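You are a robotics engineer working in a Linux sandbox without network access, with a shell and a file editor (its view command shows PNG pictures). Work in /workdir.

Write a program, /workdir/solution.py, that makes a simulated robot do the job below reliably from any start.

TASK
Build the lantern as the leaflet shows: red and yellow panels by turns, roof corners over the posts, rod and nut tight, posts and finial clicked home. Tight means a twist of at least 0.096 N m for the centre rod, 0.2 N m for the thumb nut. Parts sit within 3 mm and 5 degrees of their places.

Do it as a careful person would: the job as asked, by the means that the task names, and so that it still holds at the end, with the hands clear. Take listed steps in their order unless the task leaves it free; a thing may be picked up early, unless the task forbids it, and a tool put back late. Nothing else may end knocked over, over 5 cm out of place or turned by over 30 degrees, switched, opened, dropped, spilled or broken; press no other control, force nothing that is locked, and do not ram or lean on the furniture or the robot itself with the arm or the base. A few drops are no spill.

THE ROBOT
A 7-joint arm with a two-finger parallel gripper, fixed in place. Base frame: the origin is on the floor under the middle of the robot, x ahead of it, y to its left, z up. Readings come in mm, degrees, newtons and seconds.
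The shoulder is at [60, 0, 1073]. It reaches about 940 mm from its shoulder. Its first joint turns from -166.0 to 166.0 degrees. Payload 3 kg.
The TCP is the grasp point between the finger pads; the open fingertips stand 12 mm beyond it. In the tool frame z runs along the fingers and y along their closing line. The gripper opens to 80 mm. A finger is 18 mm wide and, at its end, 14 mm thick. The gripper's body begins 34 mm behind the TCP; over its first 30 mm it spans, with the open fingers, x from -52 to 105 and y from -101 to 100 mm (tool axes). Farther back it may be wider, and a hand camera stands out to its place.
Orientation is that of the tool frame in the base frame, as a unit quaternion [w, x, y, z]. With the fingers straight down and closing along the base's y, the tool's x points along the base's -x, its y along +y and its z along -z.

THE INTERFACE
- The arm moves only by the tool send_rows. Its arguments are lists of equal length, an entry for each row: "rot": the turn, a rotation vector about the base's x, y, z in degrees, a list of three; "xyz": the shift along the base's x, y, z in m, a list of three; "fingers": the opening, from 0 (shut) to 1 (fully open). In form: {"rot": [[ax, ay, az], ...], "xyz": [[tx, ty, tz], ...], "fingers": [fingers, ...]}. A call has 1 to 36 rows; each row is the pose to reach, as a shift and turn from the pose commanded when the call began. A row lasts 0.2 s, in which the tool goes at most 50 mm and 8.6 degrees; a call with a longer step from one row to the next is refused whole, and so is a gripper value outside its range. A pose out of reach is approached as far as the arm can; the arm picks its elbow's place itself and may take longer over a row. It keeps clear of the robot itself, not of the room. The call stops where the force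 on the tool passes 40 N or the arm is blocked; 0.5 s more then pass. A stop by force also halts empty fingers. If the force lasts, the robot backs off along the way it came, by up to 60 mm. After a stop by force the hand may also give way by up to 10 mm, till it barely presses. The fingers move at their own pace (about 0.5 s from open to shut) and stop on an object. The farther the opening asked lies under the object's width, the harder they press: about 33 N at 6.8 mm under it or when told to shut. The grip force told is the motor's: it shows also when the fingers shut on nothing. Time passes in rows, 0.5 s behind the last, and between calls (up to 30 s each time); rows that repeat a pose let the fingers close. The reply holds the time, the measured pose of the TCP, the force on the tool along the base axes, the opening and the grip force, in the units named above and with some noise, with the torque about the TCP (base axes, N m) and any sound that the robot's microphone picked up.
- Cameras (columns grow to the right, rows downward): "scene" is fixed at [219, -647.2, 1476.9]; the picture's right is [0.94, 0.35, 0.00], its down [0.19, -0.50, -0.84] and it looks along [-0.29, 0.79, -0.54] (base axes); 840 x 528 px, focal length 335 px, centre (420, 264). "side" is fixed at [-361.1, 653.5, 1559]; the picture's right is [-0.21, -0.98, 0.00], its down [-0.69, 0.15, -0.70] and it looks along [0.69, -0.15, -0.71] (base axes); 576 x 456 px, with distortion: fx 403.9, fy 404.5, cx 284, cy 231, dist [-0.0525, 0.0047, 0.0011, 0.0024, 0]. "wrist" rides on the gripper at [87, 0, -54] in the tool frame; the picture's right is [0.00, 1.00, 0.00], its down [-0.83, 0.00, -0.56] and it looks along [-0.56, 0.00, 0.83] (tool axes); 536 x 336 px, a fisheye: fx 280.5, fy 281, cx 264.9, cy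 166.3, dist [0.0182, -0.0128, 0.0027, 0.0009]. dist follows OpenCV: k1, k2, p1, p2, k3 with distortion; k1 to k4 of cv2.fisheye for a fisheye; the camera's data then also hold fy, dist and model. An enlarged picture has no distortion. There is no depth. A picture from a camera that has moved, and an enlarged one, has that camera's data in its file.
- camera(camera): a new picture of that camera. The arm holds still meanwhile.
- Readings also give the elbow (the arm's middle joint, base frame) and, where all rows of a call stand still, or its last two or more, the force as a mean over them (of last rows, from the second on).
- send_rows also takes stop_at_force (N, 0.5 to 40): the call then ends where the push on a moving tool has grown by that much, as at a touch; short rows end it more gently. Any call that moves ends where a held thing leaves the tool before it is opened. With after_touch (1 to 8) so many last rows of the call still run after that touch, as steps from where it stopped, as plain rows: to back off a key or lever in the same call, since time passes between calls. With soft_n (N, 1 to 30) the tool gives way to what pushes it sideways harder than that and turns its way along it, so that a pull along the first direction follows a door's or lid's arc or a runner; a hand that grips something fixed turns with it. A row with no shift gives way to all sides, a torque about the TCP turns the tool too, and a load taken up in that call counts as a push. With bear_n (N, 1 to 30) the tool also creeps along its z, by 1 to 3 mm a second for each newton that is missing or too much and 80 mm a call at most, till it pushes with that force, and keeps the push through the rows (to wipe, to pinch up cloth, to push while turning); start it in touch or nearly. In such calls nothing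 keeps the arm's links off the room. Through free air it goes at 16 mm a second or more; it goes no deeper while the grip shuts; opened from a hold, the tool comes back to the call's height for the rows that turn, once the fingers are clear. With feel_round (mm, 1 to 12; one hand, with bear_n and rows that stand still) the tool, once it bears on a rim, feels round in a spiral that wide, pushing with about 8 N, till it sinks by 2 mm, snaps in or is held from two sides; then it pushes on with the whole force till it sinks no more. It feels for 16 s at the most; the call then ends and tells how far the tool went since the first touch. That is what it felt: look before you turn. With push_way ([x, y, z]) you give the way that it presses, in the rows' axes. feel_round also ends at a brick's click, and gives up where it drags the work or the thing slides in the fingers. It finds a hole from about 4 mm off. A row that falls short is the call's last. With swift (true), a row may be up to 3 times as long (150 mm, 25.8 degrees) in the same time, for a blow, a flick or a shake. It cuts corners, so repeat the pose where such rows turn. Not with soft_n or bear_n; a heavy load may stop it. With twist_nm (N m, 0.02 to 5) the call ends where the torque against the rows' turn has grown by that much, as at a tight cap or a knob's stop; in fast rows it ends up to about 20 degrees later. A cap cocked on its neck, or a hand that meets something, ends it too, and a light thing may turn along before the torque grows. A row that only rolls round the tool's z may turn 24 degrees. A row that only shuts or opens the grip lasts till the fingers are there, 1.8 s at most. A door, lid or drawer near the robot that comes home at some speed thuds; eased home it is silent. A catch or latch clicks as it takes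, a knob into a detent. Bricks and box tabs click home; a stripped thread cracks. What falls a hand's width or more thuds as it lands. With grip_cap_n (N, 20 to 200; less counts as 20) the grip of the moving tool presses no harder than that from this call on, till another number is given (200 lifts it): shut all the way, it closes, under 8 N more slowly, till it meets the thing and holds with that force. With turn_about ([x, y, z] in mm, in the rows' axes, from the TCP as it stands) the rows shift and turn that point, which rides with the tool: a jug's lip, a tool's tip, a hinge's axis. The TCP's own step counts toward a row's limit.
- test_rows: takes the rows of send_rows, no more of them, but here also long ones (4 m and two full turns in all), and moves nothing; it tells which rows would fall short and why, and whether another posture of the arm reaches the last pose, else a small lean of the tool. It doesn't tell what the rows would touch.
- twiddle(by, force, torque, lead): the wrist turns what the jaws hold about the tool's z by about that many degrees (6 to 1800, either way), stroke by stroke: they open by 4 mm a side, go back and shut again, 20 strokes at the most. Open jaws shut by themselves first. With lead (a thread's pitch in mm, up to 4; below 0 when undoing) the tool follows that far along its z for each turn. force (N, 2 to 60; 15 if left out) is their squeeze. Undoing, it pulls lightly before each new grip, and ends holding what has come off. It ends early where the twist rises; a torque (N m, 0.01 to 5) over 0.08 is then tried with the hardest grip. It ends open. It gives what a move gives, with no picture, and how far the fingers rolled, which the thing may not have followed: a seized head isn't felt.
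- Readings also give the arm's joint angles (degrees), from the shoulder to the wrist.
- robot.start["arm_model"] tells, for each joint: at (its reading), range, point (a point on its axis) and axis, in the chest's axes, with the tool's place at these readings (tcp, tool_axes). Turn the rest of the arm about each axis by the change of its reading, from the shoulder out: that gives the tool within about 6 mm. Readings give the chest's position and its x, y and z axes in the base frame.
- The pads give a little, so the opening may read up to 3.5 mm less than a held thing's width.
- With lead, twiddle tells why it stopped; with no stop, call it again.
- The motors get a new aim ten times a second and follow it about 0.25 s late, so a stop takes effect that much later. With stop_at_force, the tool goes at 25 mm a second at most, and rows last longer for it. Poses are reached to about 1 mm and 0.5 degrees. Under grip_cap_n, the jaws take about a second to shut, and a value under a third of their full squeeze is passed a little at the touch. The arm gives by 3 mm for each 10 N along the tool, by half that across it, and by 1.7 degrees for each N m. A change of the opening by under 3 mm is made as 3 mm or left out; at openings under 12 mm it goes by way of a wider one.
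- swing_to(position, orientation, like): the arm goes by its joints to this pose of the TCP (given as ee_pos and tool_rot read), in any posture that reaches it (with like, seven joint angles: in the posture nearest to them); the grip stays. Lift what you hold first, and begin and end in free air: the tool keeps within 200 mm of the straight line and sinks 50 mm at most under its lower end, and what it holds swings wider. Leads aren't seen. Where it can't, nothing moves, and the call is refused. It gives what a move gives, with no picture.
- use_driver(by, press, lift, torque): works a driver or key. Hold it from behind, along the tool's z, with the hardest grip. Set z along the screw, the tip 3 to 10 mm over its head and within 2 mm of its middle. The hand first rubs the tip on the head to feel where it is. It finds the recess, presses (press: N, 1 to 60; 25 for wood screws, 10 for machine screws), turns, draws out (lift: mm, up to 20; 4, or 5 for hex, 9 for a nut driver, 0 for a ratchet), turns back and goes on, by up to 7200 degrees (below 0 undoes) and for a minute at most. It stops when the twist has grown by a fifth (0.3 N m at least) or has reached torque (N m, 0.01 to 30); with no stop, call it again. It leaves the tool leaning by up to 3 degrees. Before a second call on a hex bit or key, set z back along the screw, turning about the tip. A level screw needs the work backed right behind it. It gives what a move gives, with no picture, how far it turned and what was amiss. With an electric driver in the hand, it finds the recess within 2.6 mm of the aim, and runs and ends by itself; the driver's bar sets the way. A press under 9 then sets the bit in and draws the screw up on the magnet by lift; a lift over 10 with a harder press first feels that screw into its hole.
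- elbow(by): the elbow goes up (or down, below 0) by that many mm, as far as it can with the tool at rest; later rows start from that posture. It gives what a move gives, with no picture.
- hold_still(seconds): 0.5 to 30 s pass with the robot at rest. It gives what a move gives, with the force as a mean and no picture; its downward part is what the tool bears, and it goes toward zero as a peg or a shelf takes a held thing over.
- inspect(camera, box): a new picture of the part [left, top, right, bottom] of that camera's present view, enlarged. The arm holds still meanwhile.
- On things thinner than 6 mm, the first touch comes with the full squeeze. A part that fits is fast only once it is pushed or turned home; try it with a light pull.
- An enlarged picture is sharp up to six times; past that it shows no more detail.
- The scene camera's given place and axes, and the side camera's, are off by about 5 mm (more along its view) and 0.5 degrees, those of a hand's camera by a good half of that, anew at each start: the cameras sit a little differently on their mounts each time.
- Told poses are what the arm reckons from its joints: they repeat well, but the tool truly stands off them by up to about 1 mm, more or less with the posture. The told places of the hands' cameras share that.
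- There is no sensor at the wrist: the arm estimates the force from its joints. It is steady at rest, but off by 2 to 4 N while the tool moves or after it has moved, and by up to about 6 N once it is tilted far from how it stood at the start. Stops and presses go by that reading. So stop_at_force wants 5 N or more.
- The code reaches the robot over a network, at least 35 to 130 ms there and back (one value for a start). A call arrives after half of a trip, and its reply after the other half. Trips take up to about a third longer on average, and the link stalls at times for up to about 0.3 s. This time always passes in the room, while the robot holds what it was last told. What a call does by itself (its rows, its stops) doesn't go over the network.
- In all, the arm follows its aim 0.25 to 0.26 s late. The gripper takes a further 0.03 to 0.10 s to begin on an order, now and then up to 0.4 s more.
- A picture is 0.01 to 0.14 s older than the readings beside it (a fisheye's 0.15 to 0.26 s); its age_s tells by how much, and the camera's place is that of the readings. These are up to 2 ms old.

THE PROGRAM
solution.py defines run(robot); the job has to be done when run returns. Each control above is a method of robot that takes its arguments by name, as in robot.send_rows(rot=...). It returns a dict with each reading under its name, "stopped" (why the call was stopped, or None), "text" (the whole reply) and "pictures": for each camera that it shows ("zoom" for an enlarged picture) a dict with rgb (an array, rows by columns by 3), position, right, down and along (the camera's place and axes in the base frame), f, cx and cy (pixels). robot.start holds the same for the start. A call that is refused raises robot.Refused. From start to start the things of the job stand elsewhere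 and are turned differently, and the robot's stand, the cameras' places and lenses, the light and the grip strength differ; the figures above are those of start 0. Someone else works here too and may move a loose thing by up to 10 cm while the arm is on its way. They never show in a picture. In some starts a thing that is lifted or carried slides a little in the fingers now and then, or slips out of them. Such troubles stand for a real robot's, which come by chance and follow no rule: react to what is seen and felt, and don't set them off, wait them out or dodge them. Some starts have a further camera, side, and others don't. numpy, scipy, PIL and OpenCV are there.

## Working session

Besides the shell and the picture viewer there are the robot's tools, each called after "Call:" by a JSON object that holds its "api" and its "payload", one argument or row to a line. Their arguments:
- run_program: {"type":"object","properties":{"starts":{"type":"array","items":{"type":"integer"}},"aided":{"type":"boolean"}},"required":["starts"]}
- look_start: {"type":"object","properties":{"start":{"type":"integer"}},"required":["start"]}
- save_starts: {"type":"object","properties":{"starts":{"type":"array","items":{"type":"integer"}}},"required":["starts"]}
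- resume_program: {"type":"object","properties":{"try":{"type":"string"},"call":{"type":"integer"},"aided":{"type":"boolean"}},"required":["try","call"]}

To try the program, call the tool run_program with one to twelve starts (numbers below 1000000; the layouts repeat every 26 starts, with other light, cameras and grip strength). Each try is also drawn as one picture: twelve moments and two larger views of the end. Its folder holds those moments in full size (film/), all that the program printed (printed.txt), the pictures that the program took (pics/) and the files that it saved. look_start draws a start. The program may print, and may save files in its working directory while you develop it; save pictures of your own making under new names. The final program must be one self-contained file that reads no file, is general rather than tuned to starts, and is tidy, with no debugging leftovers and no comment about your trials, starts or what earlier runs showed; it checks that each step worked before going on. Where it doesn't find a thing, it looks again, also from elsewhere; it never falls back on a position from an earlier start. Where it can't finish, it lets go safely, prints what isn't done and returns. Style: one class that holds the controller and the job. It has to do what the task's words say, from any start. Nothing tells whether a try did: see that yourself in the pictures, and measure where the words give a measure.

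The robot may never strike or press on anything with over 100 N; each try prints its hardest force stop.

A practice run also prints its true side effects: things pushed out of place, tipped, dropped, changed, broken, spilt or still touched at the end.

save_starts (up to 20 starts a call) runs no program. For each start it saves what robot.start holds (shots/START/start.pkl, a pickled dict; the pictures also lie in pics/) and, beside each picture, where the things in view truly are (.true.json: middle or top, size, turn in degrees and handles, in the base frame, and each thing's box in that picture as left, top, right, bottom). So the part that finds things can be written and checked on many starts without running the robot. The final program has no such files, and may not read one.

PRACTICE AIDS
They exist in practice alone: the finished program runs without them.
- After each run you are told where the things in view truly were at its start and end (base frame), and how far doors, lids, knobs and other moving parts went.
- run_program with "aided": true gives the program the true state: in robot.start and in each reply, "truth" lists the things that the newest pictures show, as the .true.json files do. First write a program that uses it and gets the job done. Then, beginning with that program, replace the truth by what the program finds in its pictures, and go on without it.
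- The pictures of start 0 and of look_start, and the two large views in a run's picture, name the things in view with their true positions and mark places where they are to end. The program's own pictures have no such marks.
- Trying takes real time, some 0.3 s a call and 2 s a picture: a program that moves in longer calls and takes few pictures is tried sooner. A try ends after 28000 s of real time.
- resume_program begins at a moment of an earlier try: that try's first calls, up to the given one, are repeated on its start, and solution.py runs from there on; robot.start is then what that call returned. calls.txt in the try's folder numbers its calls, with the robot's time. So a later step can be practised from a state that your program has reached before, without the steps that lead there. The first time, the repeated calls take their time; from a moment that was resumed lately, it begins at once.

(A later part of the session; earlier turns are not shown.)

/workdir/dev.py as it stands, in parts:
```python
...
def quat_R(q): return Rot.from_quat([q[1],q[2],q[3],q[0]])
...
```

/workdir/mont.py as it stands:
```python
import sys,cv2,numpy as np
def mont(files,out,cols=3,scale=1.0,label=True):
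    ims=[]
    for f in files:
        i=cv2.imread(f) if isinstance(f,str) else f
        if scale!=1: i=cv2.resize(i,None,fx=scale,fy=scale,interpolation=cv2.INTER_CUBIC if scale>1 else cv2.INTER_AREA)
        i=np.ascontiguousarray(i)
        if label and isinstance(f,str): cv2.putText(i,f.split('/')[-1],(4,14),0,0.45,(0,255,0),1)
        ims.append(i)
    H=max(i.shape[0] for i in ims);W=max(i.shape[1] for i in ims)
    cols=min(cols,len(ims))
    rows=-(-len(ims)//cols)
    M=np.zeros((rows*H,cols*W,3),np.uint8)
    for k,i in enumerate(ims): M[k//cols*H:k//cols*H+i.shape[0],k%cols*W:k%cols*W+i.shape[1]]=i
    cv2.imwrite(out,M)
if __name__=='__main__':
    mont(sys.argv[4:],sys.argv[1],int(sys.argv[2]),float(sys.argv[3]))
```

Call:
{"api": "run_program", "payload": {
  "starts": [0]
}}

```text
start 0: the program ran to its end; ended at 92 s after 80 calls; force stops 0; side effects: none; picture: runs/006_start0/film.png
truly, at the start (base frame, mm): lantern base middle [444.0, 513.0, 763.0], turned -124.0 degrees; red panel middle [595.0, 412.0, 814.0], turned -133.0 degrees; yellow panel middle [704.0, 309.0, 814.0], turned -133.0 degrees; red panel middle [632.0, 378.0, 814.0], turned -133.0 degrees; yellow panel middle [741.0, 274.0, 814.0], turned -133.0 degrees; red panel middle [668.0, 343.0, 814.0], turned -133.0 degrees; yellow panel middle [777.0, 240.0, 814.0], turned -133.0 degrees; tube lamp middle [638.0, 130.0, 785.0], turned 79.0 degrees; spoked top frame middle [539.0, 258.0, 760.0], turned -43.0 degrees; lantern roof middle [198.0, 636.0, 772.0], turned -46.0 degrees; centre rod middle [137.0, 793.0, 848.0], turned 44.0 degrees; thumb nut middle [602.0, 85.0, 754.0], turned 56.0 degrees; roof finial middle [34.0, 696.0, 759.0], turned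 -135.0 degrees; corner post middle [191.0, 859.0, 820.0], turned 44.0 degrees; corner post middle [226.0, 823.0, 820.0], turned 44.0 degrees; corner post middle [260.0, 787.0, 820.0], turned 44.0 degrees
truly, at the end (base frame, mm): lantern base middle [444.0, 513.0, 763.0], turned -124.0 degrees; red panel middle [595.0, 412.0, 814.0], turned -133.0 degrees; yellow panel middle [704.0, 309.0, 814.0], turned -133.0 degrees; red panel middle [632.0, 378.0, 814.0], turned -133.0 degrees; yellow panel middle [741.0, 274.0, 814.0], turned -133.0 degrees; red panel middle [668.0, 343.0, 814.0], turned -133.0 degrees; yellow panel middle [777.0, 240.0, 814.0], turned -133.0 degrees; tube lamp middle [638.0, 130.0, 785.0], turned 79.0 degrees; spoked top frame middle [539.0, 258.0, 760.0], turned -43.0 degrees; lantern roof middle [198.0, 636.0, 772.0], turned -46.0 degrees; centre rod middle [137.0, 793.0, 848.0], turned 44.0 degrees; thumb nut middle [602.0, 85.0, 754.0], turned 56.0 degrees; roof finial middle [34.0, 696.0, 759.0], turned -135.0 degrees; corner post middle [191.0, 859.0, 820.0], turned 44.0 degrees; corner post middle [226.0, 823.0, 820.0], turned 44.0 degrees; corner post middle [260.0, 787.0, 820.0], turned 44.0 degrees
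 102, 330, 230] 4.05 times; it has an f, cx and cy of its own
go [550.9  33.9 889. ] [-0.5  0.2 -0.3] None [-2.9, 0.2, 0.3] 79.9 0.1 [-11.2, 6.9, 14.7, 144.0, 13.0, 22.3, -53.6]
zoom nut [235, 137, 293, 196] 7.13 times; it has an f, cx and cy of its own
go [584.  103.  866.4] [-0.5 -0.2 -0.4] None [-2.8, 0.3, 1.7] 79.9 0.0 [11.4, 16.6, -0.3, 130.7, 0.4, 32.8, 55.8]
zoom nut [232, 131, 302, 201] 7.13 times; it has an f, cx and cy of its own
go [ 541.5  287.5 1021.3] [-0.3 -0.2  0.2] None [-2.8, 0.6, -0.2] 79.9 0.0 [15.6, 1.1, 14.8, 127.8, 3.2, 41.6, -17.0]
zoom panel [186, 88, 343, 246] 3.23 times; it has an f, cx and cy of its own
go [ 582.2  427.8 1007.6] [-0.6 -0.3 -0.7] None [-2.9, -1.3, 0.9] 79.9 0.1 [31.3, 25.6, 9.5, 92.9, -4.7, 62.1, 87.2]
zoom panel [177, 75, 357, 256] 2.77 times; it has an f, cx and cy of its own
go [ 444.  513. 1074.] [-0.1 -0.2 -0.6] None [-1.0, -0.6, -0.1] 79.9 0.1 [30.3, 17.5, 25.9, 97.0, -8.1, 67.2, 13.4]
go [ 90.7 528.7 966. ] [-0.3 -0.1 -0.7] None [-1.5, 2.3, 0.3] 79.9 0.1 [46.5, 2.0, 41.4, 137.0, -21.9, 32.1, 60.3]
zoom roof [171, 73, 358, 260] 2.66 times; it has an f, cx and cy of its own
go [293.5 540.5 978.5] [-0.3  0.1 -1. ] None [-1.9, 0.9, 1.2] 79.9 0.0 [26.5, 14.7, 39.5, 119.4, 0.4, 45.7, -70.6]
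zoom roof [170, 72, 357, 259] 2.66 times; it has an f, cx and cy of its own
go [  29.7  685.7 1036. ] [-0.7 -0.3 -0.9] None [-1.6, 0.3, 1.2] 79.9 0.0 [71.5, 23.2, 27.0, 97.6, -27.1, 54.8, 65.1]
zoom rod [167, 70, 362, 265] 2.53 times; it has an f, cx and cy of its own
go [ 232.5  697.5 1048.5] [ 0.3  0.1 -1. ] None [-4.0, 1.1, -0.3] 79.9 0.1 [41.9, 36.1, 43.1, 82.4, -17.0, 64.7, -50.7]
zoom rod [166, 68, 362, 264] 2.52 times; it has an f, cx and cy of its own
go [ 152.7  679.7 1016. ] [-0.3 -0.6 -0.4] None [-1.8, 1.7, 0.0] 79.9 0.0 [63.2, 22.8, 23.4, 101.0, -24.5, 48.7, 53.9]
zoom post [189, 91, 341, 244] 3.34 times; it has an f, cx and cy of its own
go [ 355.5  691.5 1028.5] [ 0.2 -0.3 -0.7] None [-1.6, 1.6, 1.2] 79.9 0.1 [39.3, 44.6, 39.3, 69.5, -18.4, 69.8, -60.6]
zoom post [187, 90, 340, 243] 3.34 times; it has an f, cx and cy of its own
go [-73.3 588.7 945. ] [-0.1  0.1 -1. ] None [-2.9, 0.7, 1.9] 79.9 0.1 [76.6, 18.1, 29.4, 118.9, -33.2, 42.3, 83.7]
zoom finial [244, 146, 286, 188] 7.13 times; it has an f, cx and cy of its own
go [129.5 600.5 957.5] [ 0.  -0.1 -0.4] None [-3.6, 1.9, 0.7] 79.9 0.0 [33.6, 22.4, 50.2, 118.8, -13.6, 41.1, -44.6]
zoom finial [242, 144, 285, 187] 7.13 times; it has an f, cx and cy of its own
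```

```bash
cd /workdir; ls runs/006_start0; grep -v '^zoom' runs/006_start0/printed.txt | head -30; python3 - <<'EOF'
import pickle,numpy as np
from dev import *
from mont import mont
np.set_printoptions(precision=2,suppress=True,linewidth=200)
L=pickle.load(open('runs/006_start0/log.pkl','rb'))
for e in L:
    if e['kind']=='wrist':
        c=e['pic'];R2=quat_R(e['o']['tool_rot']).as_matrix()
        print(R2.T@(c['position']-e['o']['ee_pos']),end=' ')
Z=[e['pic']['rgb'][:,:,::-1] for e in L if e['kind']=='zoom']
mont(Z[:9],'v/a.png',3,1)
mont(Z[9:],'v/b.png',4,0.9)
EOF
```

```text
calls.txt
film
film.png
log.pkl
pics
printed.txt
solution.py
go [ 400.  400. 1100.] [-0.3 -0.2  0. ] None [-1.2, 1.2, -0.1] 79.9 0.0 [38.9, -5.2, 10.4, 120.2, 1.1, 65.0, 3.7]
go [ 400.  400. 1100.] [-0.4 -0.2  0.1] None [-1.2, 1.2, -0.4] 23.6 0.1 [38.9, -5.2, 10.4, 120.2, 1.1, 65.0, 3.8]
go [ 400.  400. 1100.] [-0.4 -0.2  0.1] None [-1.2, 1.2, -0.4] 0.0 26.0 [38.9, -5.2, 10.4, 120.2, 1.1, 65.0, 3.8]
go [ 400.  400. 1100.] [-0.4 -0.2  0.1] None [-1.2, 1.3, -0.3] 79.9 0.0 [38.9, -5.2, 10.4, 120.2, 1.1, 65.0, 3.8]
go [444. 513. 924.] [ 0.3 -0.1  0. ] None [-4.4, 0.9, 1.4] 79.9 0.0 [47.5, 25.6, 6.2, 105.8, -3.4, 48.9, 100.1]
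go [444. 513. 924.] [ 0.  -0.6  0.2] None [-3.5, -1.9, 0.1] 79.9 0.0 [34.3, 26.9, 20.7, 105.9, -11.9, 49.3, 15.5]
go [444. 513. 924.] [-0.4  0.  -0.5] None [-4.0, -1.7, 0.6] 79.9 0.1 [21.4, 30.5, 35.4, 105.3, -22.3, 51.3, -67.7]
go [444. 513. 924.] [-0.3 -0.2  0.3] None [-4.1, -0.2, 0.2] 79.9 0.1 [9.0, 37.0, 50.5, 104.4, -34.6, 55.2, -150.6]
go [ 444.  513. 1024.] [ 0.4 -0.4 -0.5] None [-3.5, 0.1, -1.4] 79.9 0.0 [17.7, 23.0, 40.3, 100.8, -16.7, 62.1, -71.5]
go [ 444.  513. 1024.] [ 0.2  0.  -0.6] None [-1.4, -0.9, 1.3] 79.9 0.0 [29.0, 20.4, 27.2, 100.7, -10.2, 61.5, 14.5]
go [454.2 523.2 944.9] [-0.  -0.2 -0.3] None [-1.4, -1.2, 0.4] 79.9 0.0 [36.4, 45.7, 23.8, 69.8, -11.8, 92.3, 14.4]
go [358. 427. 895.] [-0.2 -0.5  0.1] None [-3.1, -0.4, -0.1] 79.9 0.0 [43.5, 10.1, 4.3, 143.5, -54.7, 2.4, 56.5]
go [ 444.  513. 1074.] [-0.3 -0.2 -0.2] None [-2.3, 0.2, -0.5] 79.9 0.0 [30.6, 17.6, 25.7, 96.7, -8.3, 67.6, 13.4]
go [458.3 177.3 942. ] [-0.5 -0.3  0.1] None [-1.6, -0.6, 1.0] 79.9 0.0 [15.1, -10.0, 9.2, 154.5, 11.7, 26.6, -30.9]
go [497.2 299.8 926. ] [-0.1 -0.4 -0.4] None [-2.5, -1.8, 0.9] 79.9 0.1 [16.4, 9.4, 18.0, 130.7, -4.6, 40.6, 82.9]
go [577.   69.  938.3] [-0.1 -0.  -0.5] None [-2.6, 1.6, 0.7] 79.9 0.1 [-5.2, 4.2, 12.0, 137.7, 10.4, 30.8, -47.1]
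go [612.1 155.9 918. ] [-0.4 -0.1 -0.4] None [-3.4, 0.0, 1.0] 79.9 0.0 [11.4, 16.1, 4.4, 121.8, -1.6, 42.3, 61.8]
go [550.9  33.9 889. ] [-0.5  0.2 -0.3] None [-2.9, 0.2, 0.3] 79.9 0.1 [-11.2, 6.9, 14.7, 144.0, 13.0, 22.3, -53.6]
go [584.  103.  866.4] [-0.5 -0.2 -0.4] None [-2.8, 0.3, 1.7] 79.9 0.0 [11.4, 16.6, -0.3, 130.7, 0.4, 32.8, 55.8]
go [ 541.5  287.5 1021.3] [-0.3 -0.2  0.2] None [-2.8, 0.6, -0.2] 79.9 0.0 [15.6, 1.1, 14.8, 127.8, 3.2, 41.6, -17.0]
go [ 582.2  427.8 1007.6] [-0.6 -0.3 -0.7] None [-2.9, -1.3, 0.9] 79.9 0.1 [31.3, 25.6, 9.5, 92.9, -4.7, 62.1, 87.2]
go [ 444.  513. 1074.] [-0.1 -0.2 -0.6] None [-1.0, -0.6, -0.1] 79.9 0.1 [30.3, 17.5, 25.9, 97.0, -8.1, 67.2, 13.4]
go [ 90.7 528.7 966. ] [-0.3 -0.1 -0.7] None [-1.5, 2.3, 0.3] 79.9 0.1 [46.5, 2.0, 41.4, 137.0, -21.9, 32.1, 60.3]
go [293.5 540.5 978.5] [-0.3  0.1 -1. ] None [-1.9, 0.9, 1.2] 79.9 0.0 [26.5, 14.7, 39.5, 119.4, 0.4, 45.7, -70.6]
go [  29.7  685.7 1036. ] [-0.7 -0.3 -0.9] None [-1.6, 0.3, 1.2] 79.9 0.0 [71.5, 23.2, 27.0, 97.6, -27.1, 54.8, 65.1]
go [ 232.5  697.5 1048.5] [ 0.3  0.1 -1. ] None [-4.0, 1.1, -0.3] 79.9 0.1 [41.9, 36.1, 43.1, 82.4, -17.0, 64.7, -50.7]
go [ 152.7  679.7 1016. ] [-0.3 -0.6 -0.4] None [-1.8, 1.7, 0.0] 79.9 0.0 [63.2, 22.8, 23.4, 101.0, -24.5, 48.7, 53.9]
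go [ 355.5  691.5 1028.5] [ 0.2 -0.3 -0.7] None [-1.6, 1.6, 1.2] 79.9 0.1 [39.3, 44.6, 39.3, 69.5, -18.4, 69.8, -60.6]
go [-73.3 588.7 945. ] [-0.1  0.1 -1. ] None [-2.9, 0.7, 1.9] 79.9 0.1 [76.6, 18.1, 29.4, 118.9, -33.2, 42.3, 83.7]
go [129.5 600.5 957.5] [ 0.  -0.1 -0.4] None [-3.6, 1.9, 0.7] 79.9 0.0 [33.6, 22.4, 50.2, 118.8, -13.6, 41.1, -44.6]
[ 87.89  -0.31 -54.6 ] [ 87.82  -0.38 -54.5 ] [ 87.82  -0.38 -54.5 ] [ 86.9   -0.93 -54.4 ] [ 87.7    0.09 -54.17] [ 87.22   0.76 -54.24] [ 86.26   0.14 -54.18] [ 88.19  -0.59 -53.44] [ 87.67  -0.46 -54.75] [ 87.69  -0.36 -54.11] [ 86.68  -1.11 -54.43] [ 87.69  -0.39 -54.33] [ 86.58  -0.66 -54.31] [ 87.89  -0.29 -54.44] [ 86.58  -0.8  -54.11] [ 87.8   -0.44 -54.28] [ 86.49  -1.08 -54.27] [ 87.65  -0.47 -54.44] [ 87.49   0.72 -54.43] [ 87.84  -0.38 -54.4 ] [ 87.16   1.2  -54.29] [ 87.69  -0.45 -54.29] [ 87.18   1.08 -53.91] [ 87.69  -0.58 -54.66] [ 87.17   0.93 -54.32] 
```

View /workdir/v/a.png

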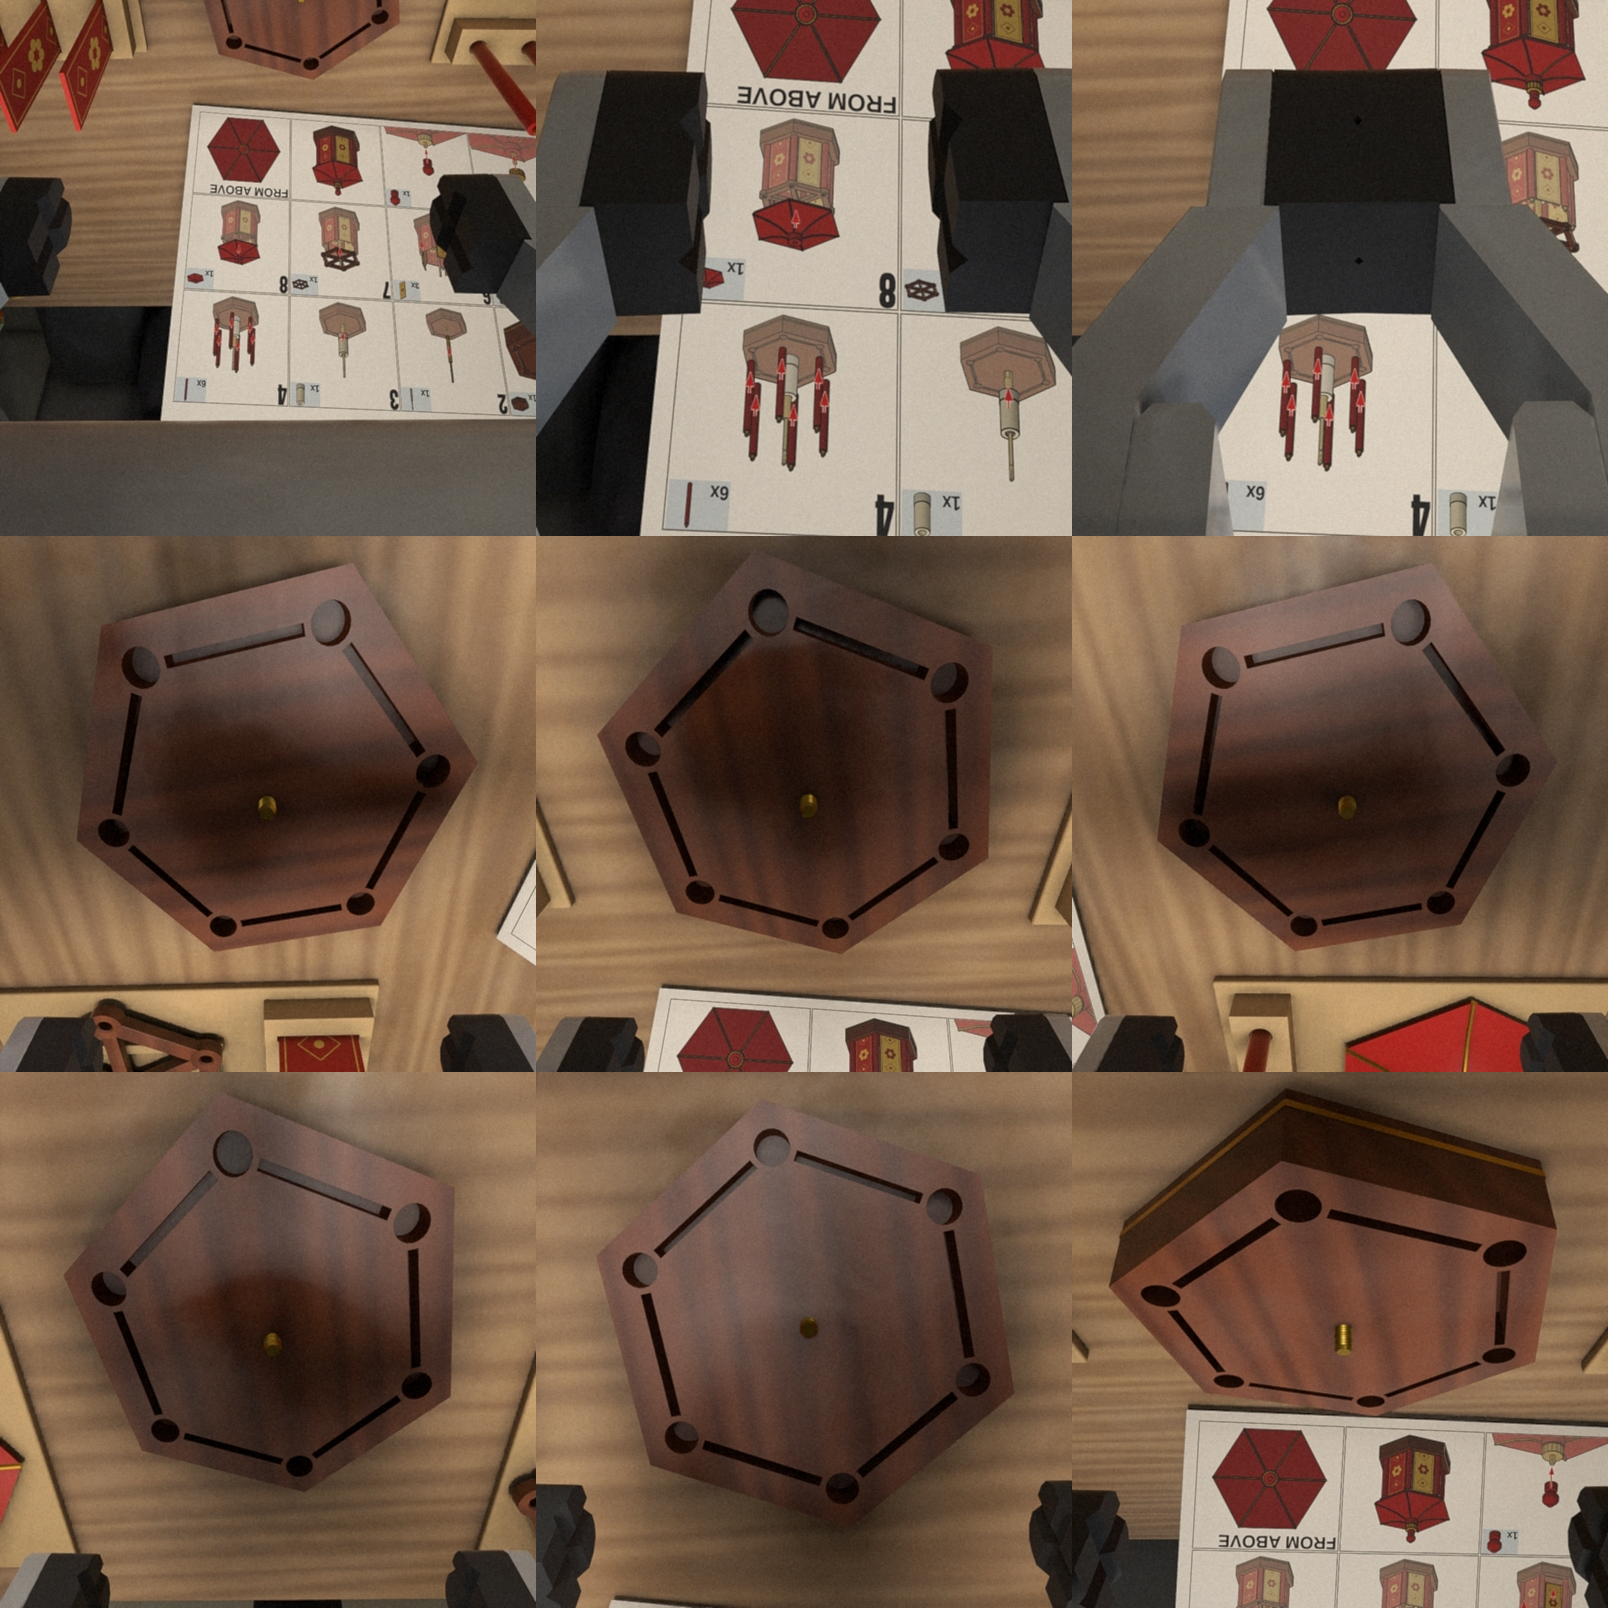

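View /workdir/v/b.png

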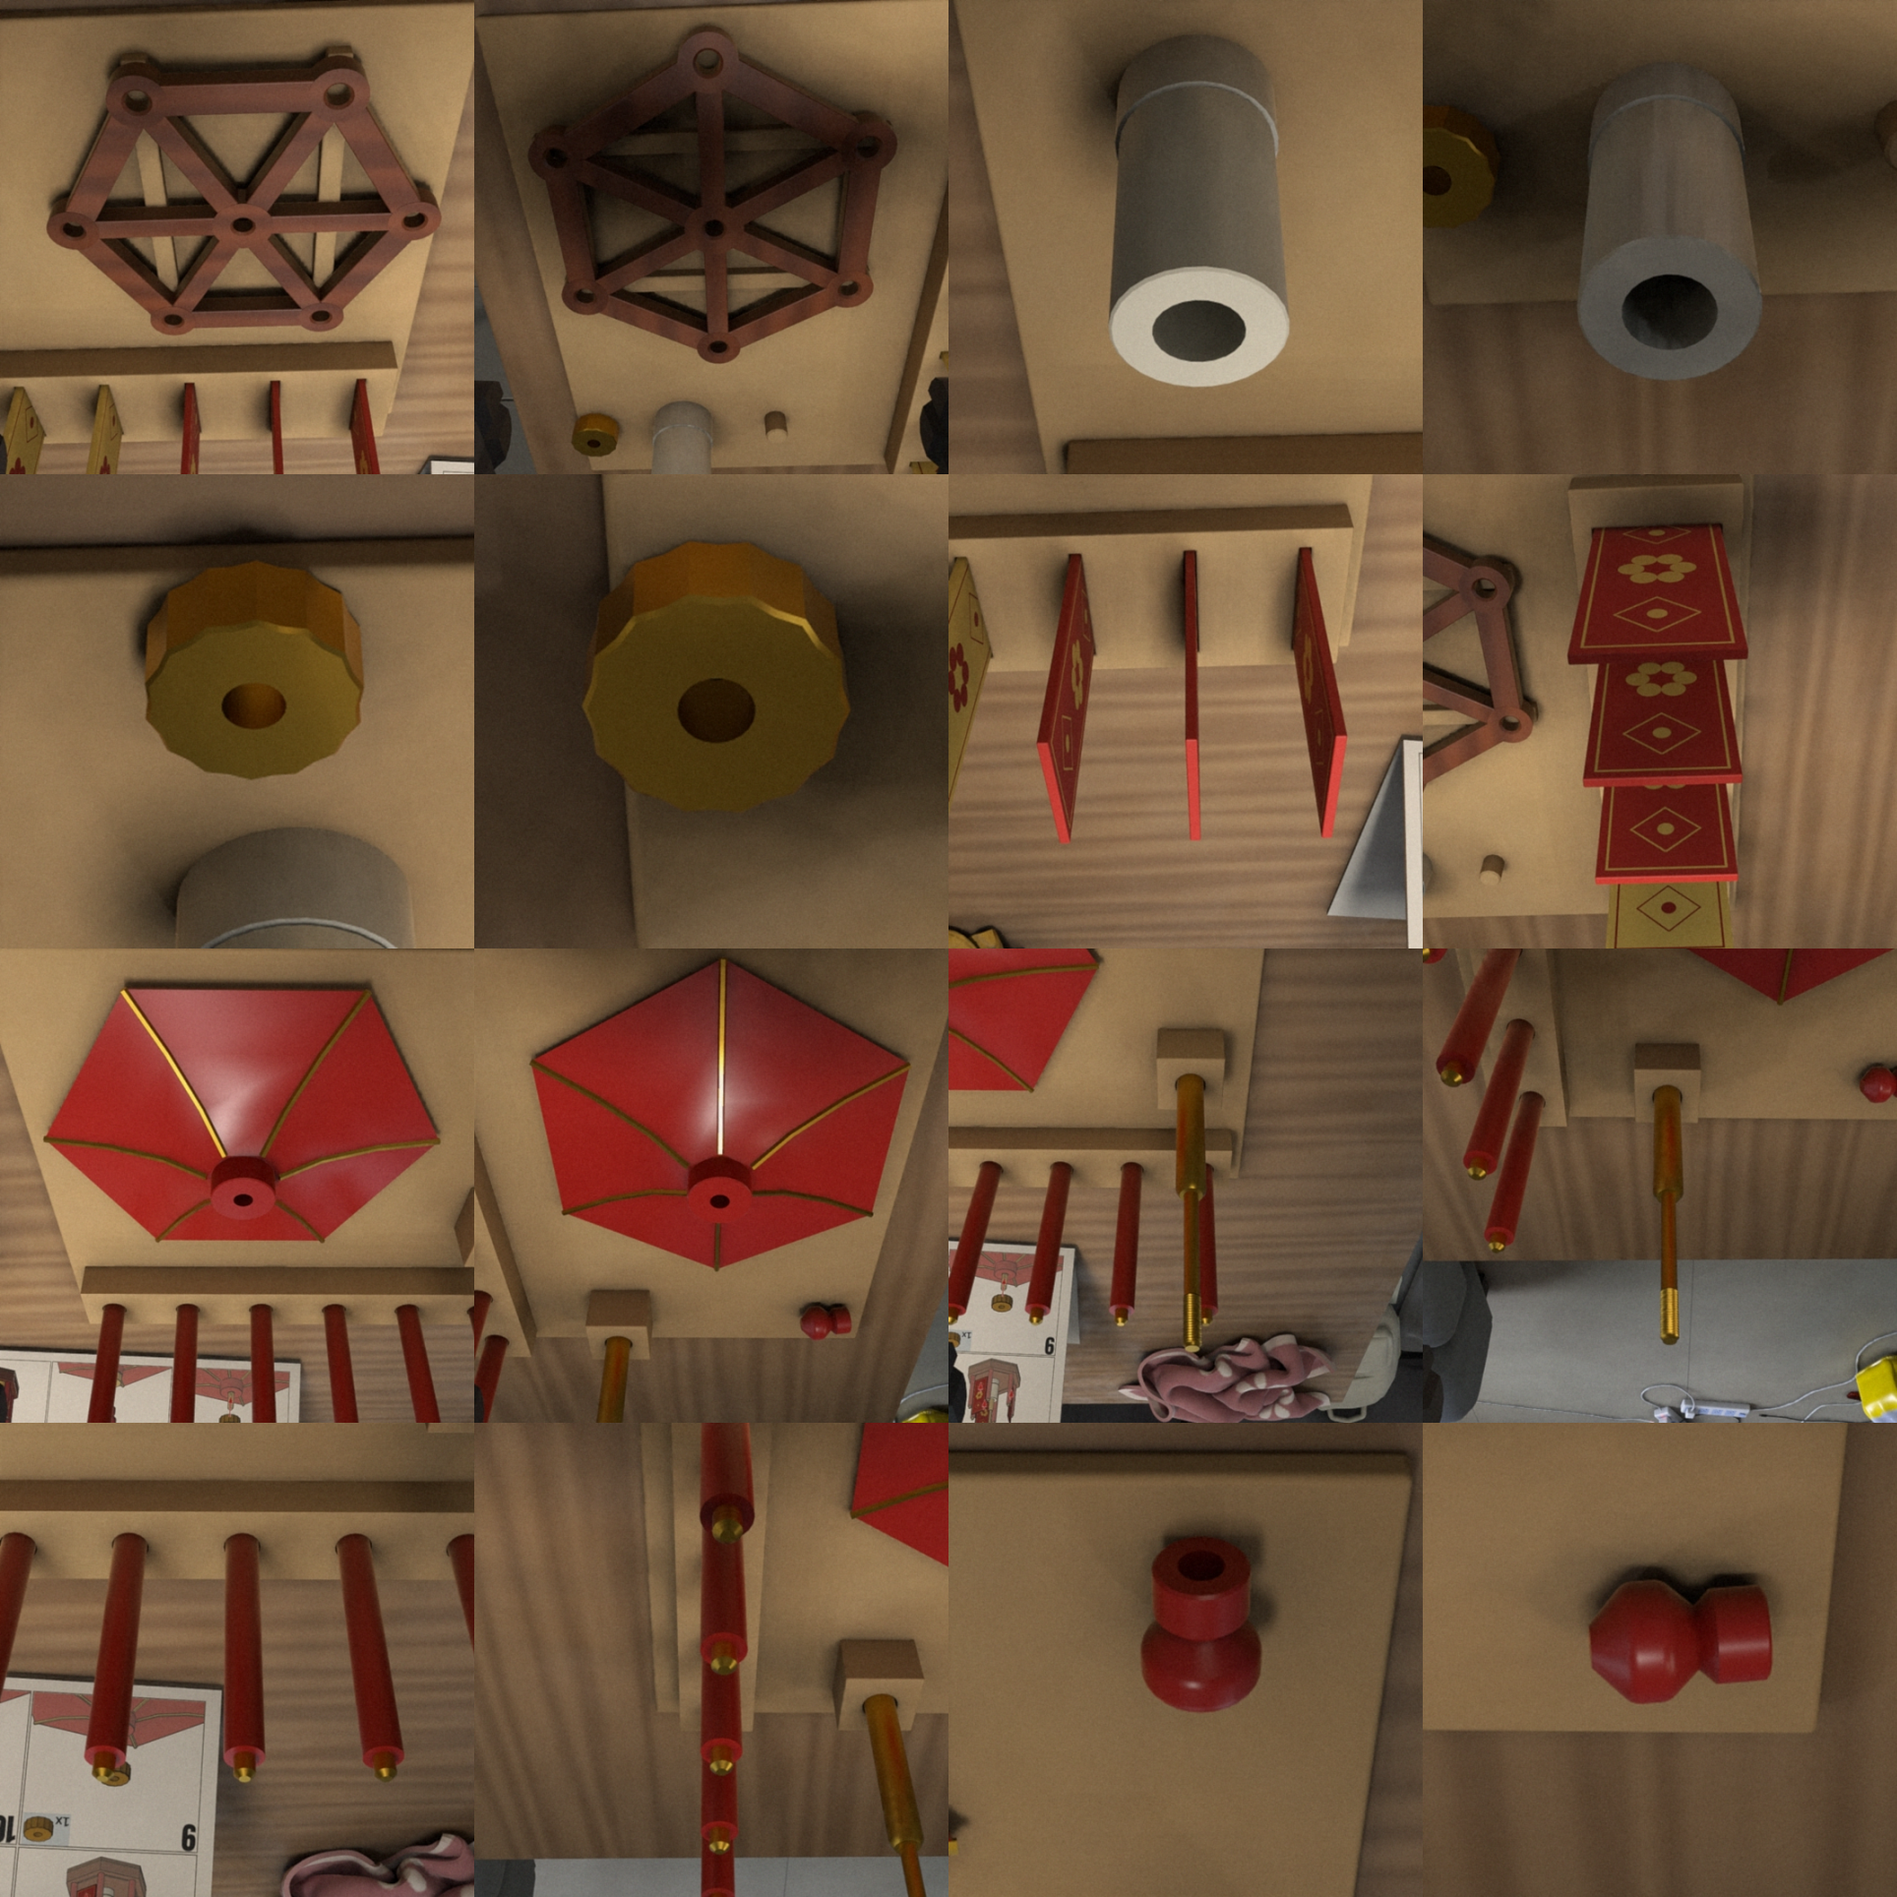

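```bash
cd /workdir; cat > vis.py <<'EOF'
import numpy as np, cv2
from scipy.spatial.transform import Rotation as Rot
UP=np.array([0,0,1.])
def unit(v):
    v=np.asarray(v,float); return v/(np.linalg.norm(v,axis=-1,keepdims=True)+1e-12)
def heading(deg):
    a=np.radians(deg); return np.stack([np.cos(a),np.sin(a),np.zeros_like(a)],-1)
class View:
    def __init__(s,pic):
        s.pic=pic; s.eye=np.array(pic['position'],float)
        A=np.stack([pic['right'],pic['down'],pic['along']],1)
        s.axes=Rot.from_matrix(A).as_matrix()
        s.eye0=s.eye.copy(); s.axes0=s.axes.copy()
        s.img=cv2.GaussianBlur(pic['rgb'].astype(np.float32),(0,0),0.8)
    def mount(s,m):
        s.eye=s.eye0+s.axes0@m[:3]; s.axes=s.axes0@Rot.from_rotvec(m[3:6],degrees=True).as_matrix()
    def project(s,P):
        q=(np.asarray(P,float)-s.eye)@s.axes; c=s.pic
        x,y,z=q[...,0],q[...,1],q[...,2]
        if c.get('model')=='fisheye':
            r=np.hypot(x,y)+1e-9; t=np.arctan2(r,z); k=c['dist']; t2=t*t
            g=t*(1+t2*(k[0]+t2*(k[1]+t2*(k[2]+t2*k[3]))))/r
        else: g=1/np.maximum(z,1e-3)
        return np.stack([c['f']*x*g+c['cx']-0.5,c.get('fy',c['f'])*y*g+c['cy']-0.5],-1)
    def edges(s,P,T,reach):
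        uv=s.project(P); d=unit(s.project(P+0.2*T)-uv); n=np.stack([-d[:,1],d[:,0]],1)
        off=np.arange(-reach-1.5,reach+1.6,0.5)
        prof=0
        for t in (-2,0,2):
            q=(uv[:,None]+off[None,:,None]*n[:,None]+t*d[:,None]).astype(np.float32)
            prof=prof+cv2.remap(s.img,q[...,0],q[...,1],cv2.INTER_LINEAR,borderMode=cv2.BORDER_REPLICATE)/3
        g=(prof[:,2:]-prof[:,:-2])
        lin=np.linalg.norm(g,axis=2)
        rel=g/(prof[:,1:-1]+12); lum=rel.mean(2)
        st=np.sqrt(lum**2+4*((rel-lum[...,None])**2).sum(2))
        peak=(lin[:,1:-1]>=lin[:,:-2])&(lin[:,1:-1]>lin[:,2:])
        o=off[2:-2]
        sc=np.where(peak,np.sqrt(st[:,1:-1])*np.exp(-0.5*(o/(0.8*reach))**2),0)
        k=sc.argmax(1); i=np.arange(len(k))
        a,b,c=lin[i,k],lin[i,k+1],lin[i,k+2]
        e=o[k]+0.25*(a-c)/np.minimum(a-2*b+c,-1e-6)
        H,W=s.img.shape[:2]
        ins=(uv[:,0]>3)&(uv[:,0]<W-4)&(uv[:,1]>3)&(uv[:,1]<H-4)
        w=np.clip((st[i,k+1]-0.02)/0.05,0,1)*(sc[i,k]>0)*ins
        return uv+np.clip(e,-reach-1,reach+1)[:,None]*n,n,w,ins
def circle(c,r,n=24,a0=0):
    a=np.arange(n)*360/n+a0
    return np.asarray(c)+r*heading(a),heading(a+90)
def line(a,b,n=10):
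    t=(np.arange(n)+0.5)[:,None]/n; a=np.asarray(a,float);b=np.asarray(b,float)
    return a+(b-a)*t,np.tile(unit(b-a),(n,1))
def join(L): return np.vstack([l[0] for l in L]),np.vstack([l[1] for l in L])
def fit(views,model,x,sig,reaches=(10,6,4,3,2.5,2),mount=None,verbose=False):
    """model(x,view)->(P,T,visible). mount: slice of x that holds the camera's mount."""
    x=np.array(x,float); x0=x.copy(); sig=np.array(sig,float); free=np.nonzero(sig)[0]
    def pts(x,v):
        if mount is not None: v.mount(x[mount])
        return model(x,v)
    for reach in reaches:
        obs=[]
        for v in views:
            P,T,vis=pts(x,v); q,n,w,ins=v.edges(P,T,reach); obs.append((q,n,w*vis,ins&vis))
        def res(x): return np.concatenate([((v.project(pts(x,v)[0])-o[0])*o[1]).sum(1) for v,o in zip(views,obs)])
        w=np.concatenate([o[2] for o in obs]); r=res(x)
        J=np.stack([(res(x+0.01*np.eye(len(x))[k])-r)/0.01 for k in free],1)
        d=np.zeros(len(free)); sc=max(0.35*reach,0.7)
        for _ in range(8):
            e=r+J@d; ww=w/(1+(e/sc)**2)**2
            Hs=J.T@(J*ww[:,None])/4+np.diag(1/sig[free]**2)
            d=-np.linalg.solve(Hs,J.T@(ww*r)/4+(x-x0)[free]/sig[free]**2)
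        x[free]+=d
    e=res(x); seen=np.concatenate([o[3] for o in obs])
    good=(np.abs(e)<1.2)&(w>0.3)
    q=good.sum()/max(seen.sum(),1)
    if verbose: print('fit q %.2f rms %.2f'%(q,np.sqrt(np.mean(e[good]**2))))
    sd=np.zeros(len(x)); sd[free]=np.sqrt(np.diag(np.linalg.inv(Hs)))
    return x,q,sd
def draw(v,P,vis=None,scale=2,crop=None):
    im=cv2.resize(np.clip((v.pic['rgb'][:,:,::-1]/255.)**0.7*255,0,255).astype(np.uint8),None,fx=scale,fy=scale,interpolation=cv2.INTER_CUBIC)
    uv=v.project(P)
    for k,p in enumerate(uv):
        if vis is None or vis[k]:
            if np.all(np.abs(p)<5000): cv2.circle(im,tuple(int(a) for a in ((p+0.5)*scale-0.5)*16),int(16*0.6*scale),(0,255,0),-1,cv2.LINE_AA,4)
    return im
EOF
cat > t1.py <<'EOF'
import pickle
from vis import *
from mont import mont
np.set_printoptions(precision=2,suppress=True,linewidth=200)
L=pickle.load(open('runs/006_start0/log.pkl','rb'))
E=[e for e in L if e['kind']=='zoom' and e['tag']=='base']
V=[View(e['pic']) for e in E]
def base(x,v):
    c=x[:3]; R,rh,gw,gl,Ro,ap=x[4:10]; parts=[]
    for k in range(6):
        a=x[3]+60*k
        parts.append(circle(c+R*heading(a),rh,20))
        m=c+ap*heading(a+30); n=heading(a+30); t=heading(a+120)
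        for sgn in (-1,1):
            parts.append(line(m+sgn*gw/2*n-t*(gl/2-2),m+sgn*gw/2*n+t*(gl/2-2),10))
            parts.append(line(m+sgn*gl/2*t-n*0.7,m+sgn*gl/2*t+n*0.7,2))
        parts.append(line(c+Ro*heading(a),c+Ro*heading(a+60),12))
    P,T=join(parts); return P,T,np.ones(len(P),bool)
x=np.r_[444,513,774,-124,80,8,5,58,98,69.3,np.zeros(6)]
sig=np.r_[10,10,10,5,0,0,0,0,0,0,3,3,3,.5,.5,.5]
x,q,sd=fit(V,base,x,sig,(16,12,8,5,4,3),slice(10,16),True); print(x)
sig[4:10]=2
x,q,sd=fit(V,base,x,sig,(4,3,3,2,2),slice(10,16),True); print(x,sd)
for v in V:
    y,q,sd=fit([v],base,x,np.r_[5,5,5,3,np.zeros(12)],(3,2,2),slice(10,16),True); print(y[:4]-x[:4],sd[:4])
for v in V: v.mount(x[10:])
mont([draw(v,base(x,v)[0]) for v in V[1::4]],'v/a.png',2,0.9)
# same, with the eye derived from ee_pos
import dev
for v,e in zip(V,E):
    Rt=v.axes0@np.array([[0,-0.827,-0.5622],[1,0,0],[0,-0.5622,0.827]]).T
    v.eye0=np.array(e['o']['ee_pos'])+Rt@[87,0,-54.3]
x,q,sd=fit(V,base,x,sig,(4,3,3,2,2),slice(10,16),True); print(x,sd)
for v in V:
    y,q,sd=fit([v],base,x,np.r_[5,5,5,3,np.zeros(12)],(3,2,2),slice(10,16),True); print(y[:4]-x[:4],sd[:4])
EOF
python3 t1.py
```

```text
fit q 0.70 rms 0.46
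[ 443.11  512.01  777.09 -123.64   80.      8.      5.     58.     98.     69.3    -1.33    6.82  -10.61   -0.08   -0.1     0.33]
fit q 0.99 rms 0.36
[ 443.05  511.97  774.76 -123.68   78.43    7.69    4.54   57.24   98.54   67.93   -1.24    4.34   -4.46   -0.15   -0.13    0.36] [0.04 0.04 0.17 0.08 0.14 0.04 0.08 0.2  0.17 0.11 0.34 0.33 0.42 0.06 0.08 0.07]
fit q 1.00 rms 0.23
[ 0.01 -0.1   0.1   0.06] [0.08 0.09 0.19 0.08]
fit q 0.99 rms 0.18
[-0.06  0.1  -0.18 -0.03] [0.08 0.08 0.18 0.08]
fit q 0.99 rms 0.22
[ 0.07 -0.04  0.18 -0.04] [0.08 0.08 0.19 0.08]
fit q 1.00 rms 0.24
[ 0.15  0.2   0.37 -0.04] [0.08 0.09 0.19 0.08]
fit q 1.00 rms 0.19
[-0.03  0.24 -0.83 -0.01] [0.08 0.08 0.21 0.07]
fit q 0.99 rms 0.18
[ 0.08  0.03 -0.06  0.02] [0.16 0.16 0.15 0.09]
fit q 0.99 rms 0.30
[ 443.67  512.69  773.6  -123.99   77.92    7.66    4.54   56.9    97.9    67.5    -0.43    3.33   -1.97   -0.16   -0.39    0.59] [0.04 0.04 0.14 0.08 0.13 0.04 0.08 0.2  0.16 0.11 0.32 0.32 0.38 0.06 0.07 0.07]
fit q 1.00 rms 0.22
[ 0.12 -0.03  0.02  0.05] [0.08 0.08 0.19 0.08]
fit q 0.99 rms 0.18
[-0.1  -0.12 -0.06 -0.04] [0.08 0.08 0.18 0.08]
fit q 0.99 rms 0.20
[ 0.02  0.11  0.15 -0.04] [0.08 0.08 0.19 0.08]
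fit q 1.00 rms 0.25
[ 0.07  0.08  0.25 -0.04] [0.08 0.09 0.19 0.08]
fit q 1.00 rms 0.18
[-0.05  0.1  -0.29  0.06] [0.08 0.07 0.2  0.07]
fit q 0.99 rms 0.20
[ 0.17  0.   -0.1  -0.04] [0.16 0.17 0.16 0.09]
```

```bash
cd /workdir; cat >> vis.py <<'EOF'
CAM_AXES=Rot.from_matrix([[0,-0.827,-0.5622],[1,0,0],[0,-0.5622,0.827]]).as_matrix()
CAM_AT=np.array([87,0,-54.3])
def mkview(e,m=None):
    v=View(e['pic']); v.tool=v.axes0@CAM_AXES.T; v.tcp=np.array(e['o']['ee_pos']); v.eye0=v.tcp+v.tool@CAM_AT
    v.mount(np.zeros(6) if m is None else m); return v
def lathe(profile,foot,axis,eye,rims=(),bores=(),gap=3.0,counts=None):
    """Outline of a solid of revolution. profile: (radius,height) pairs; rims: indices of the profile's crisp rims."""
    prof=np.asarray(profile,float); a=unit(axis); w=eye-foot; eh=w@a; u=w-eh*a; er=np.linalg.norm(u); u=u/er; v=np.cross(a,u)
    P,T,ok=[],[],[]
    for j,((r0,h0),(r1,h1)) in enumerate(zip(prof,prof[1:])):
        if h1-h0<1.0: continue
        n=counts[j] if counts is not None else int(np.clip((h1-h0)/gap,2,24))
        t=(np.arange(n)+0.5)[:,None]/n; k=(r1-r0)/(h1-h0); c=(r0+k*(eh-h0))/er
        for sgn in (-1,1):
            cc=np.clip(c,-1,1); e=cc*u+sgn*np.sqrt(1-cc*cc)*v
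            P.append(foot+(r0+(r1-r0)*t)*e+(h0+(h1-h0)*t)*a); T.append(np.tile(unit(k*e+a),(n,1))); ok.append(np.full(n,abs(c)<1))
    ang=(np.arange(24)+0.5)*np.pi/12; e=np.cos(ang)[:,None]*u+np.sin(ang)[:,None]*v
    for r,h in [prof[i] for i in rims]:
        P.append(foot+r*e+h*a); T.append(np.cross(a,e)); ok.append(np.ones(24,bool))
    P0=np.vstack(P); ok=np.concatenate(ok)
    Q=P0[:,None]+unit(eye-P0)[:,None]*np.array([0.5,1,2,3,5,8,12,17,24,34,48])[None,:,None]-foot
    qh=Q@a; qr=np.linalg.norm(Q-qh[...,None]*a,axis=2)
    ok&=~(qr<np.interp(qh,prof[:,1],prof[:,0],left=0,right=0)-0.1).any(1)
    ok=[ok]
    for r,h in bores:
        P.append(foot+r*e+h*a); T.append(np.cross(a,e)); ok.append(np.full(24,(eh-h)*(h-prof[-1,1]/2)>0))
    return np.vstack(P),np.vstack(T),np.concatenate(ok)
EOF
cat > t2.py <<'EOF'
import pickle
from vis import *
from mont import mont
np.set_printoptions(precision=2,suppress=True,linewidth=200)
L=pickle.load(open('runs/006_start0/log.pkl','rb'))
m=np.array([-0.43,3.33,-1.97,-0.16,-0.39,0.59])
def VV(tag): return [mkview(e,m) for e in L if e['kind']=='zoom' and e['tag']==tag]
out=[]
def go(tag,model,x,sig,re=(10,8,6,4,3,2,2),V=None):
    V=V or VV(tag); x,q,sd=fit(V,model,x,sig,re,verbose=True); print(tag,x,'\n   sd',sd)
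    for v in V:
        P,T,ok=model(x,v); out.append(draw(v,P,ok,1))
def post(x,v):
    r,h,rp,h2,rt,H=x[5:]
    return lathe([(r,20),(r,h),(rp,h),(rp,h2),(rt,H)],x[:3],[x[3]/100,x[4]/100,1],v.eye,(1,3,4),counts=[24,0,2,2])
go('post',post,[260,787,748,0,0,7.5,134,4,141,2,144],[3,3,0,1,1,1,3,1,3,1,3],V=VV('post')[:1])
def rod(x,v):
    r,h,h1,r1,rp,h2,rt,H=x[5:]
    return lathe([(r,30),(r,h),(r1,h1),(rp,h1),(rp,h2),(rt,H)],x[:3],[x[3]/100,x[4]/100,1],v.eye,(2,4,5),counts=[24,2,0,24,2])
go('rod',rod,[137,793,748,0,0,8.5,108,110,7,4,198,3,200],[3,3,0,1,1,1,5,5,1,1,3,1,3])
def lamp(x,v):
    r,h,r1,H,rb=x[3:]
    return lathe([(r,0),(r,h),(r1,h),(r1,H)],x[:3],UP,v.eye,(0,1,3),[(rb,H)],counts=[6,0,20])
go('lamp',lamp,[638,130,748,19,18,18,75,9.5],[3,3,0,1,3,1,3,1])
def nut(x,v):
    r,H,rb=x[3:]
    return lathe([(r,0),(r,H-0.6)],x[:3],UP,v.eye,(0,1),[(rb,H)],counts=[4])
go('nut',nut,[602,85,748,14.7,13,4.3],[3,3,0,1,3,1],(20,15,10,6,4,4))
def roof(x,v):
    R,ze,rb,H,rh,hb=x[4:]; c=x[:3]
    parts=[line(c+R*heading(x[3]+60*k)+ze*UP,c+R*heading(x[3]+60*k+60)+ze*UP,12) for k in range(6)]
    P,T=join(parts); P2,T2,ok=lathe([(rb,hb),(rb,H)],c,UP,v.eye,(0,1),[(rh,H)],counts=[4])
    return np.vstack([P,P2]),np.vstack([T,T2]),np.r_[np.ones(len(P),bool),ok]
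go('roof',roof,[198,636,748,-46,103,3,15,48,4.5,35],[3,3,0,3,2,3,1,3,1,3])
def frame(x,v):
    R,rh,rc,rb,bw,sw,rhub=x[4:]; c=x[:3]; parts=[circle(c,rc,20)]
    for k in range(6):
        a=x[3]+60*k; p=c+R*heading(a); n=heading(a+30); t=heading(a+120); mid=c+R*0.866*n
        parts.append(circle(p,rh,16))
        an=a+np.linspace(-70,70,8); parts.append((p+rb*heading(an),heading(an+90)))
        an=a+30+np.array([-2.,2]); parts.append((c+rhub*heading(an),heading(an+90)))
        for s in (-1,1):
            parts.append(line(mid+s*bw/2*n-25*t,mid+s*bw/2*n+25*t,8))
            parts.append(line(c+18*heading(a)+s*sw/2*heading(a+90),c+60*heading(a)+s*sw/2*heading(a+90),8))
    P,T=join(parts); return P,T,np.ones(len(P),bool)
go('frame',frame,[539,258,765,-43,78,5.5,5.5,12,13,10,14],[3,3,3,3,1,1,1,1,1,1,1],(5,4,3,2,2))
mont(out,'v/a.png',4,0.9)
EOF
python3 t2.py
```

```text
fit q 0.93 rms 0.38
post [260.17 786.81 748.    -0.02  -0.14   7.31 134.18   4.   141.35   1.93 143.34] 
   sd [1.51 1.51 0.   0.67 0.67 0.13 1.4  0.21 1.35 0.18 1.33]
fit q 0.88 rms 0.41
rod [136.8  793.04 748.     0.01   0.03   7.85 107.84 110.44   7.98   3.77 198.84   3.02 199.73] 
   sd [0.25 0.25 0.   0.18 0.19 0.11 4.74 0.49 0.24 0.09 0.32 0.21 0.21]
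fit q 0.80 rms 0.46
lamp [638.21 130.21 748.    19.05  17.67  18.01  73.94   9.31] 
   sd [0.05 0.05 0.   0.08 0.31 0.05 0.11 0.08]
fit q 0.67 rms 0.47
nut [601.82  84.73 748.    14.48  12.23   4.33] 
   sd [0.05 0.04 0.   0.04 0.07 0.04]
fit q 0.78 rms 0.53
roof [197.4  636.48 748.   -46.29 103.89   6.7   15.74  46.96   4.4   33.  ] 
   sd [0.11 0.15 0.   0.2  0.13 0.23 0.18 0.26 0.27 0.61]
fit q 0.94 rms 0.55
frame [539.47 258.26 763.71 -43.63  78.14   5.99   5.7   12.02  13.55  10.46  14.03] 
   sd [0.08 0.06 0.11 0.07 0.08 0.09 0.21 0.13 0.17 0.18 0.22]
```

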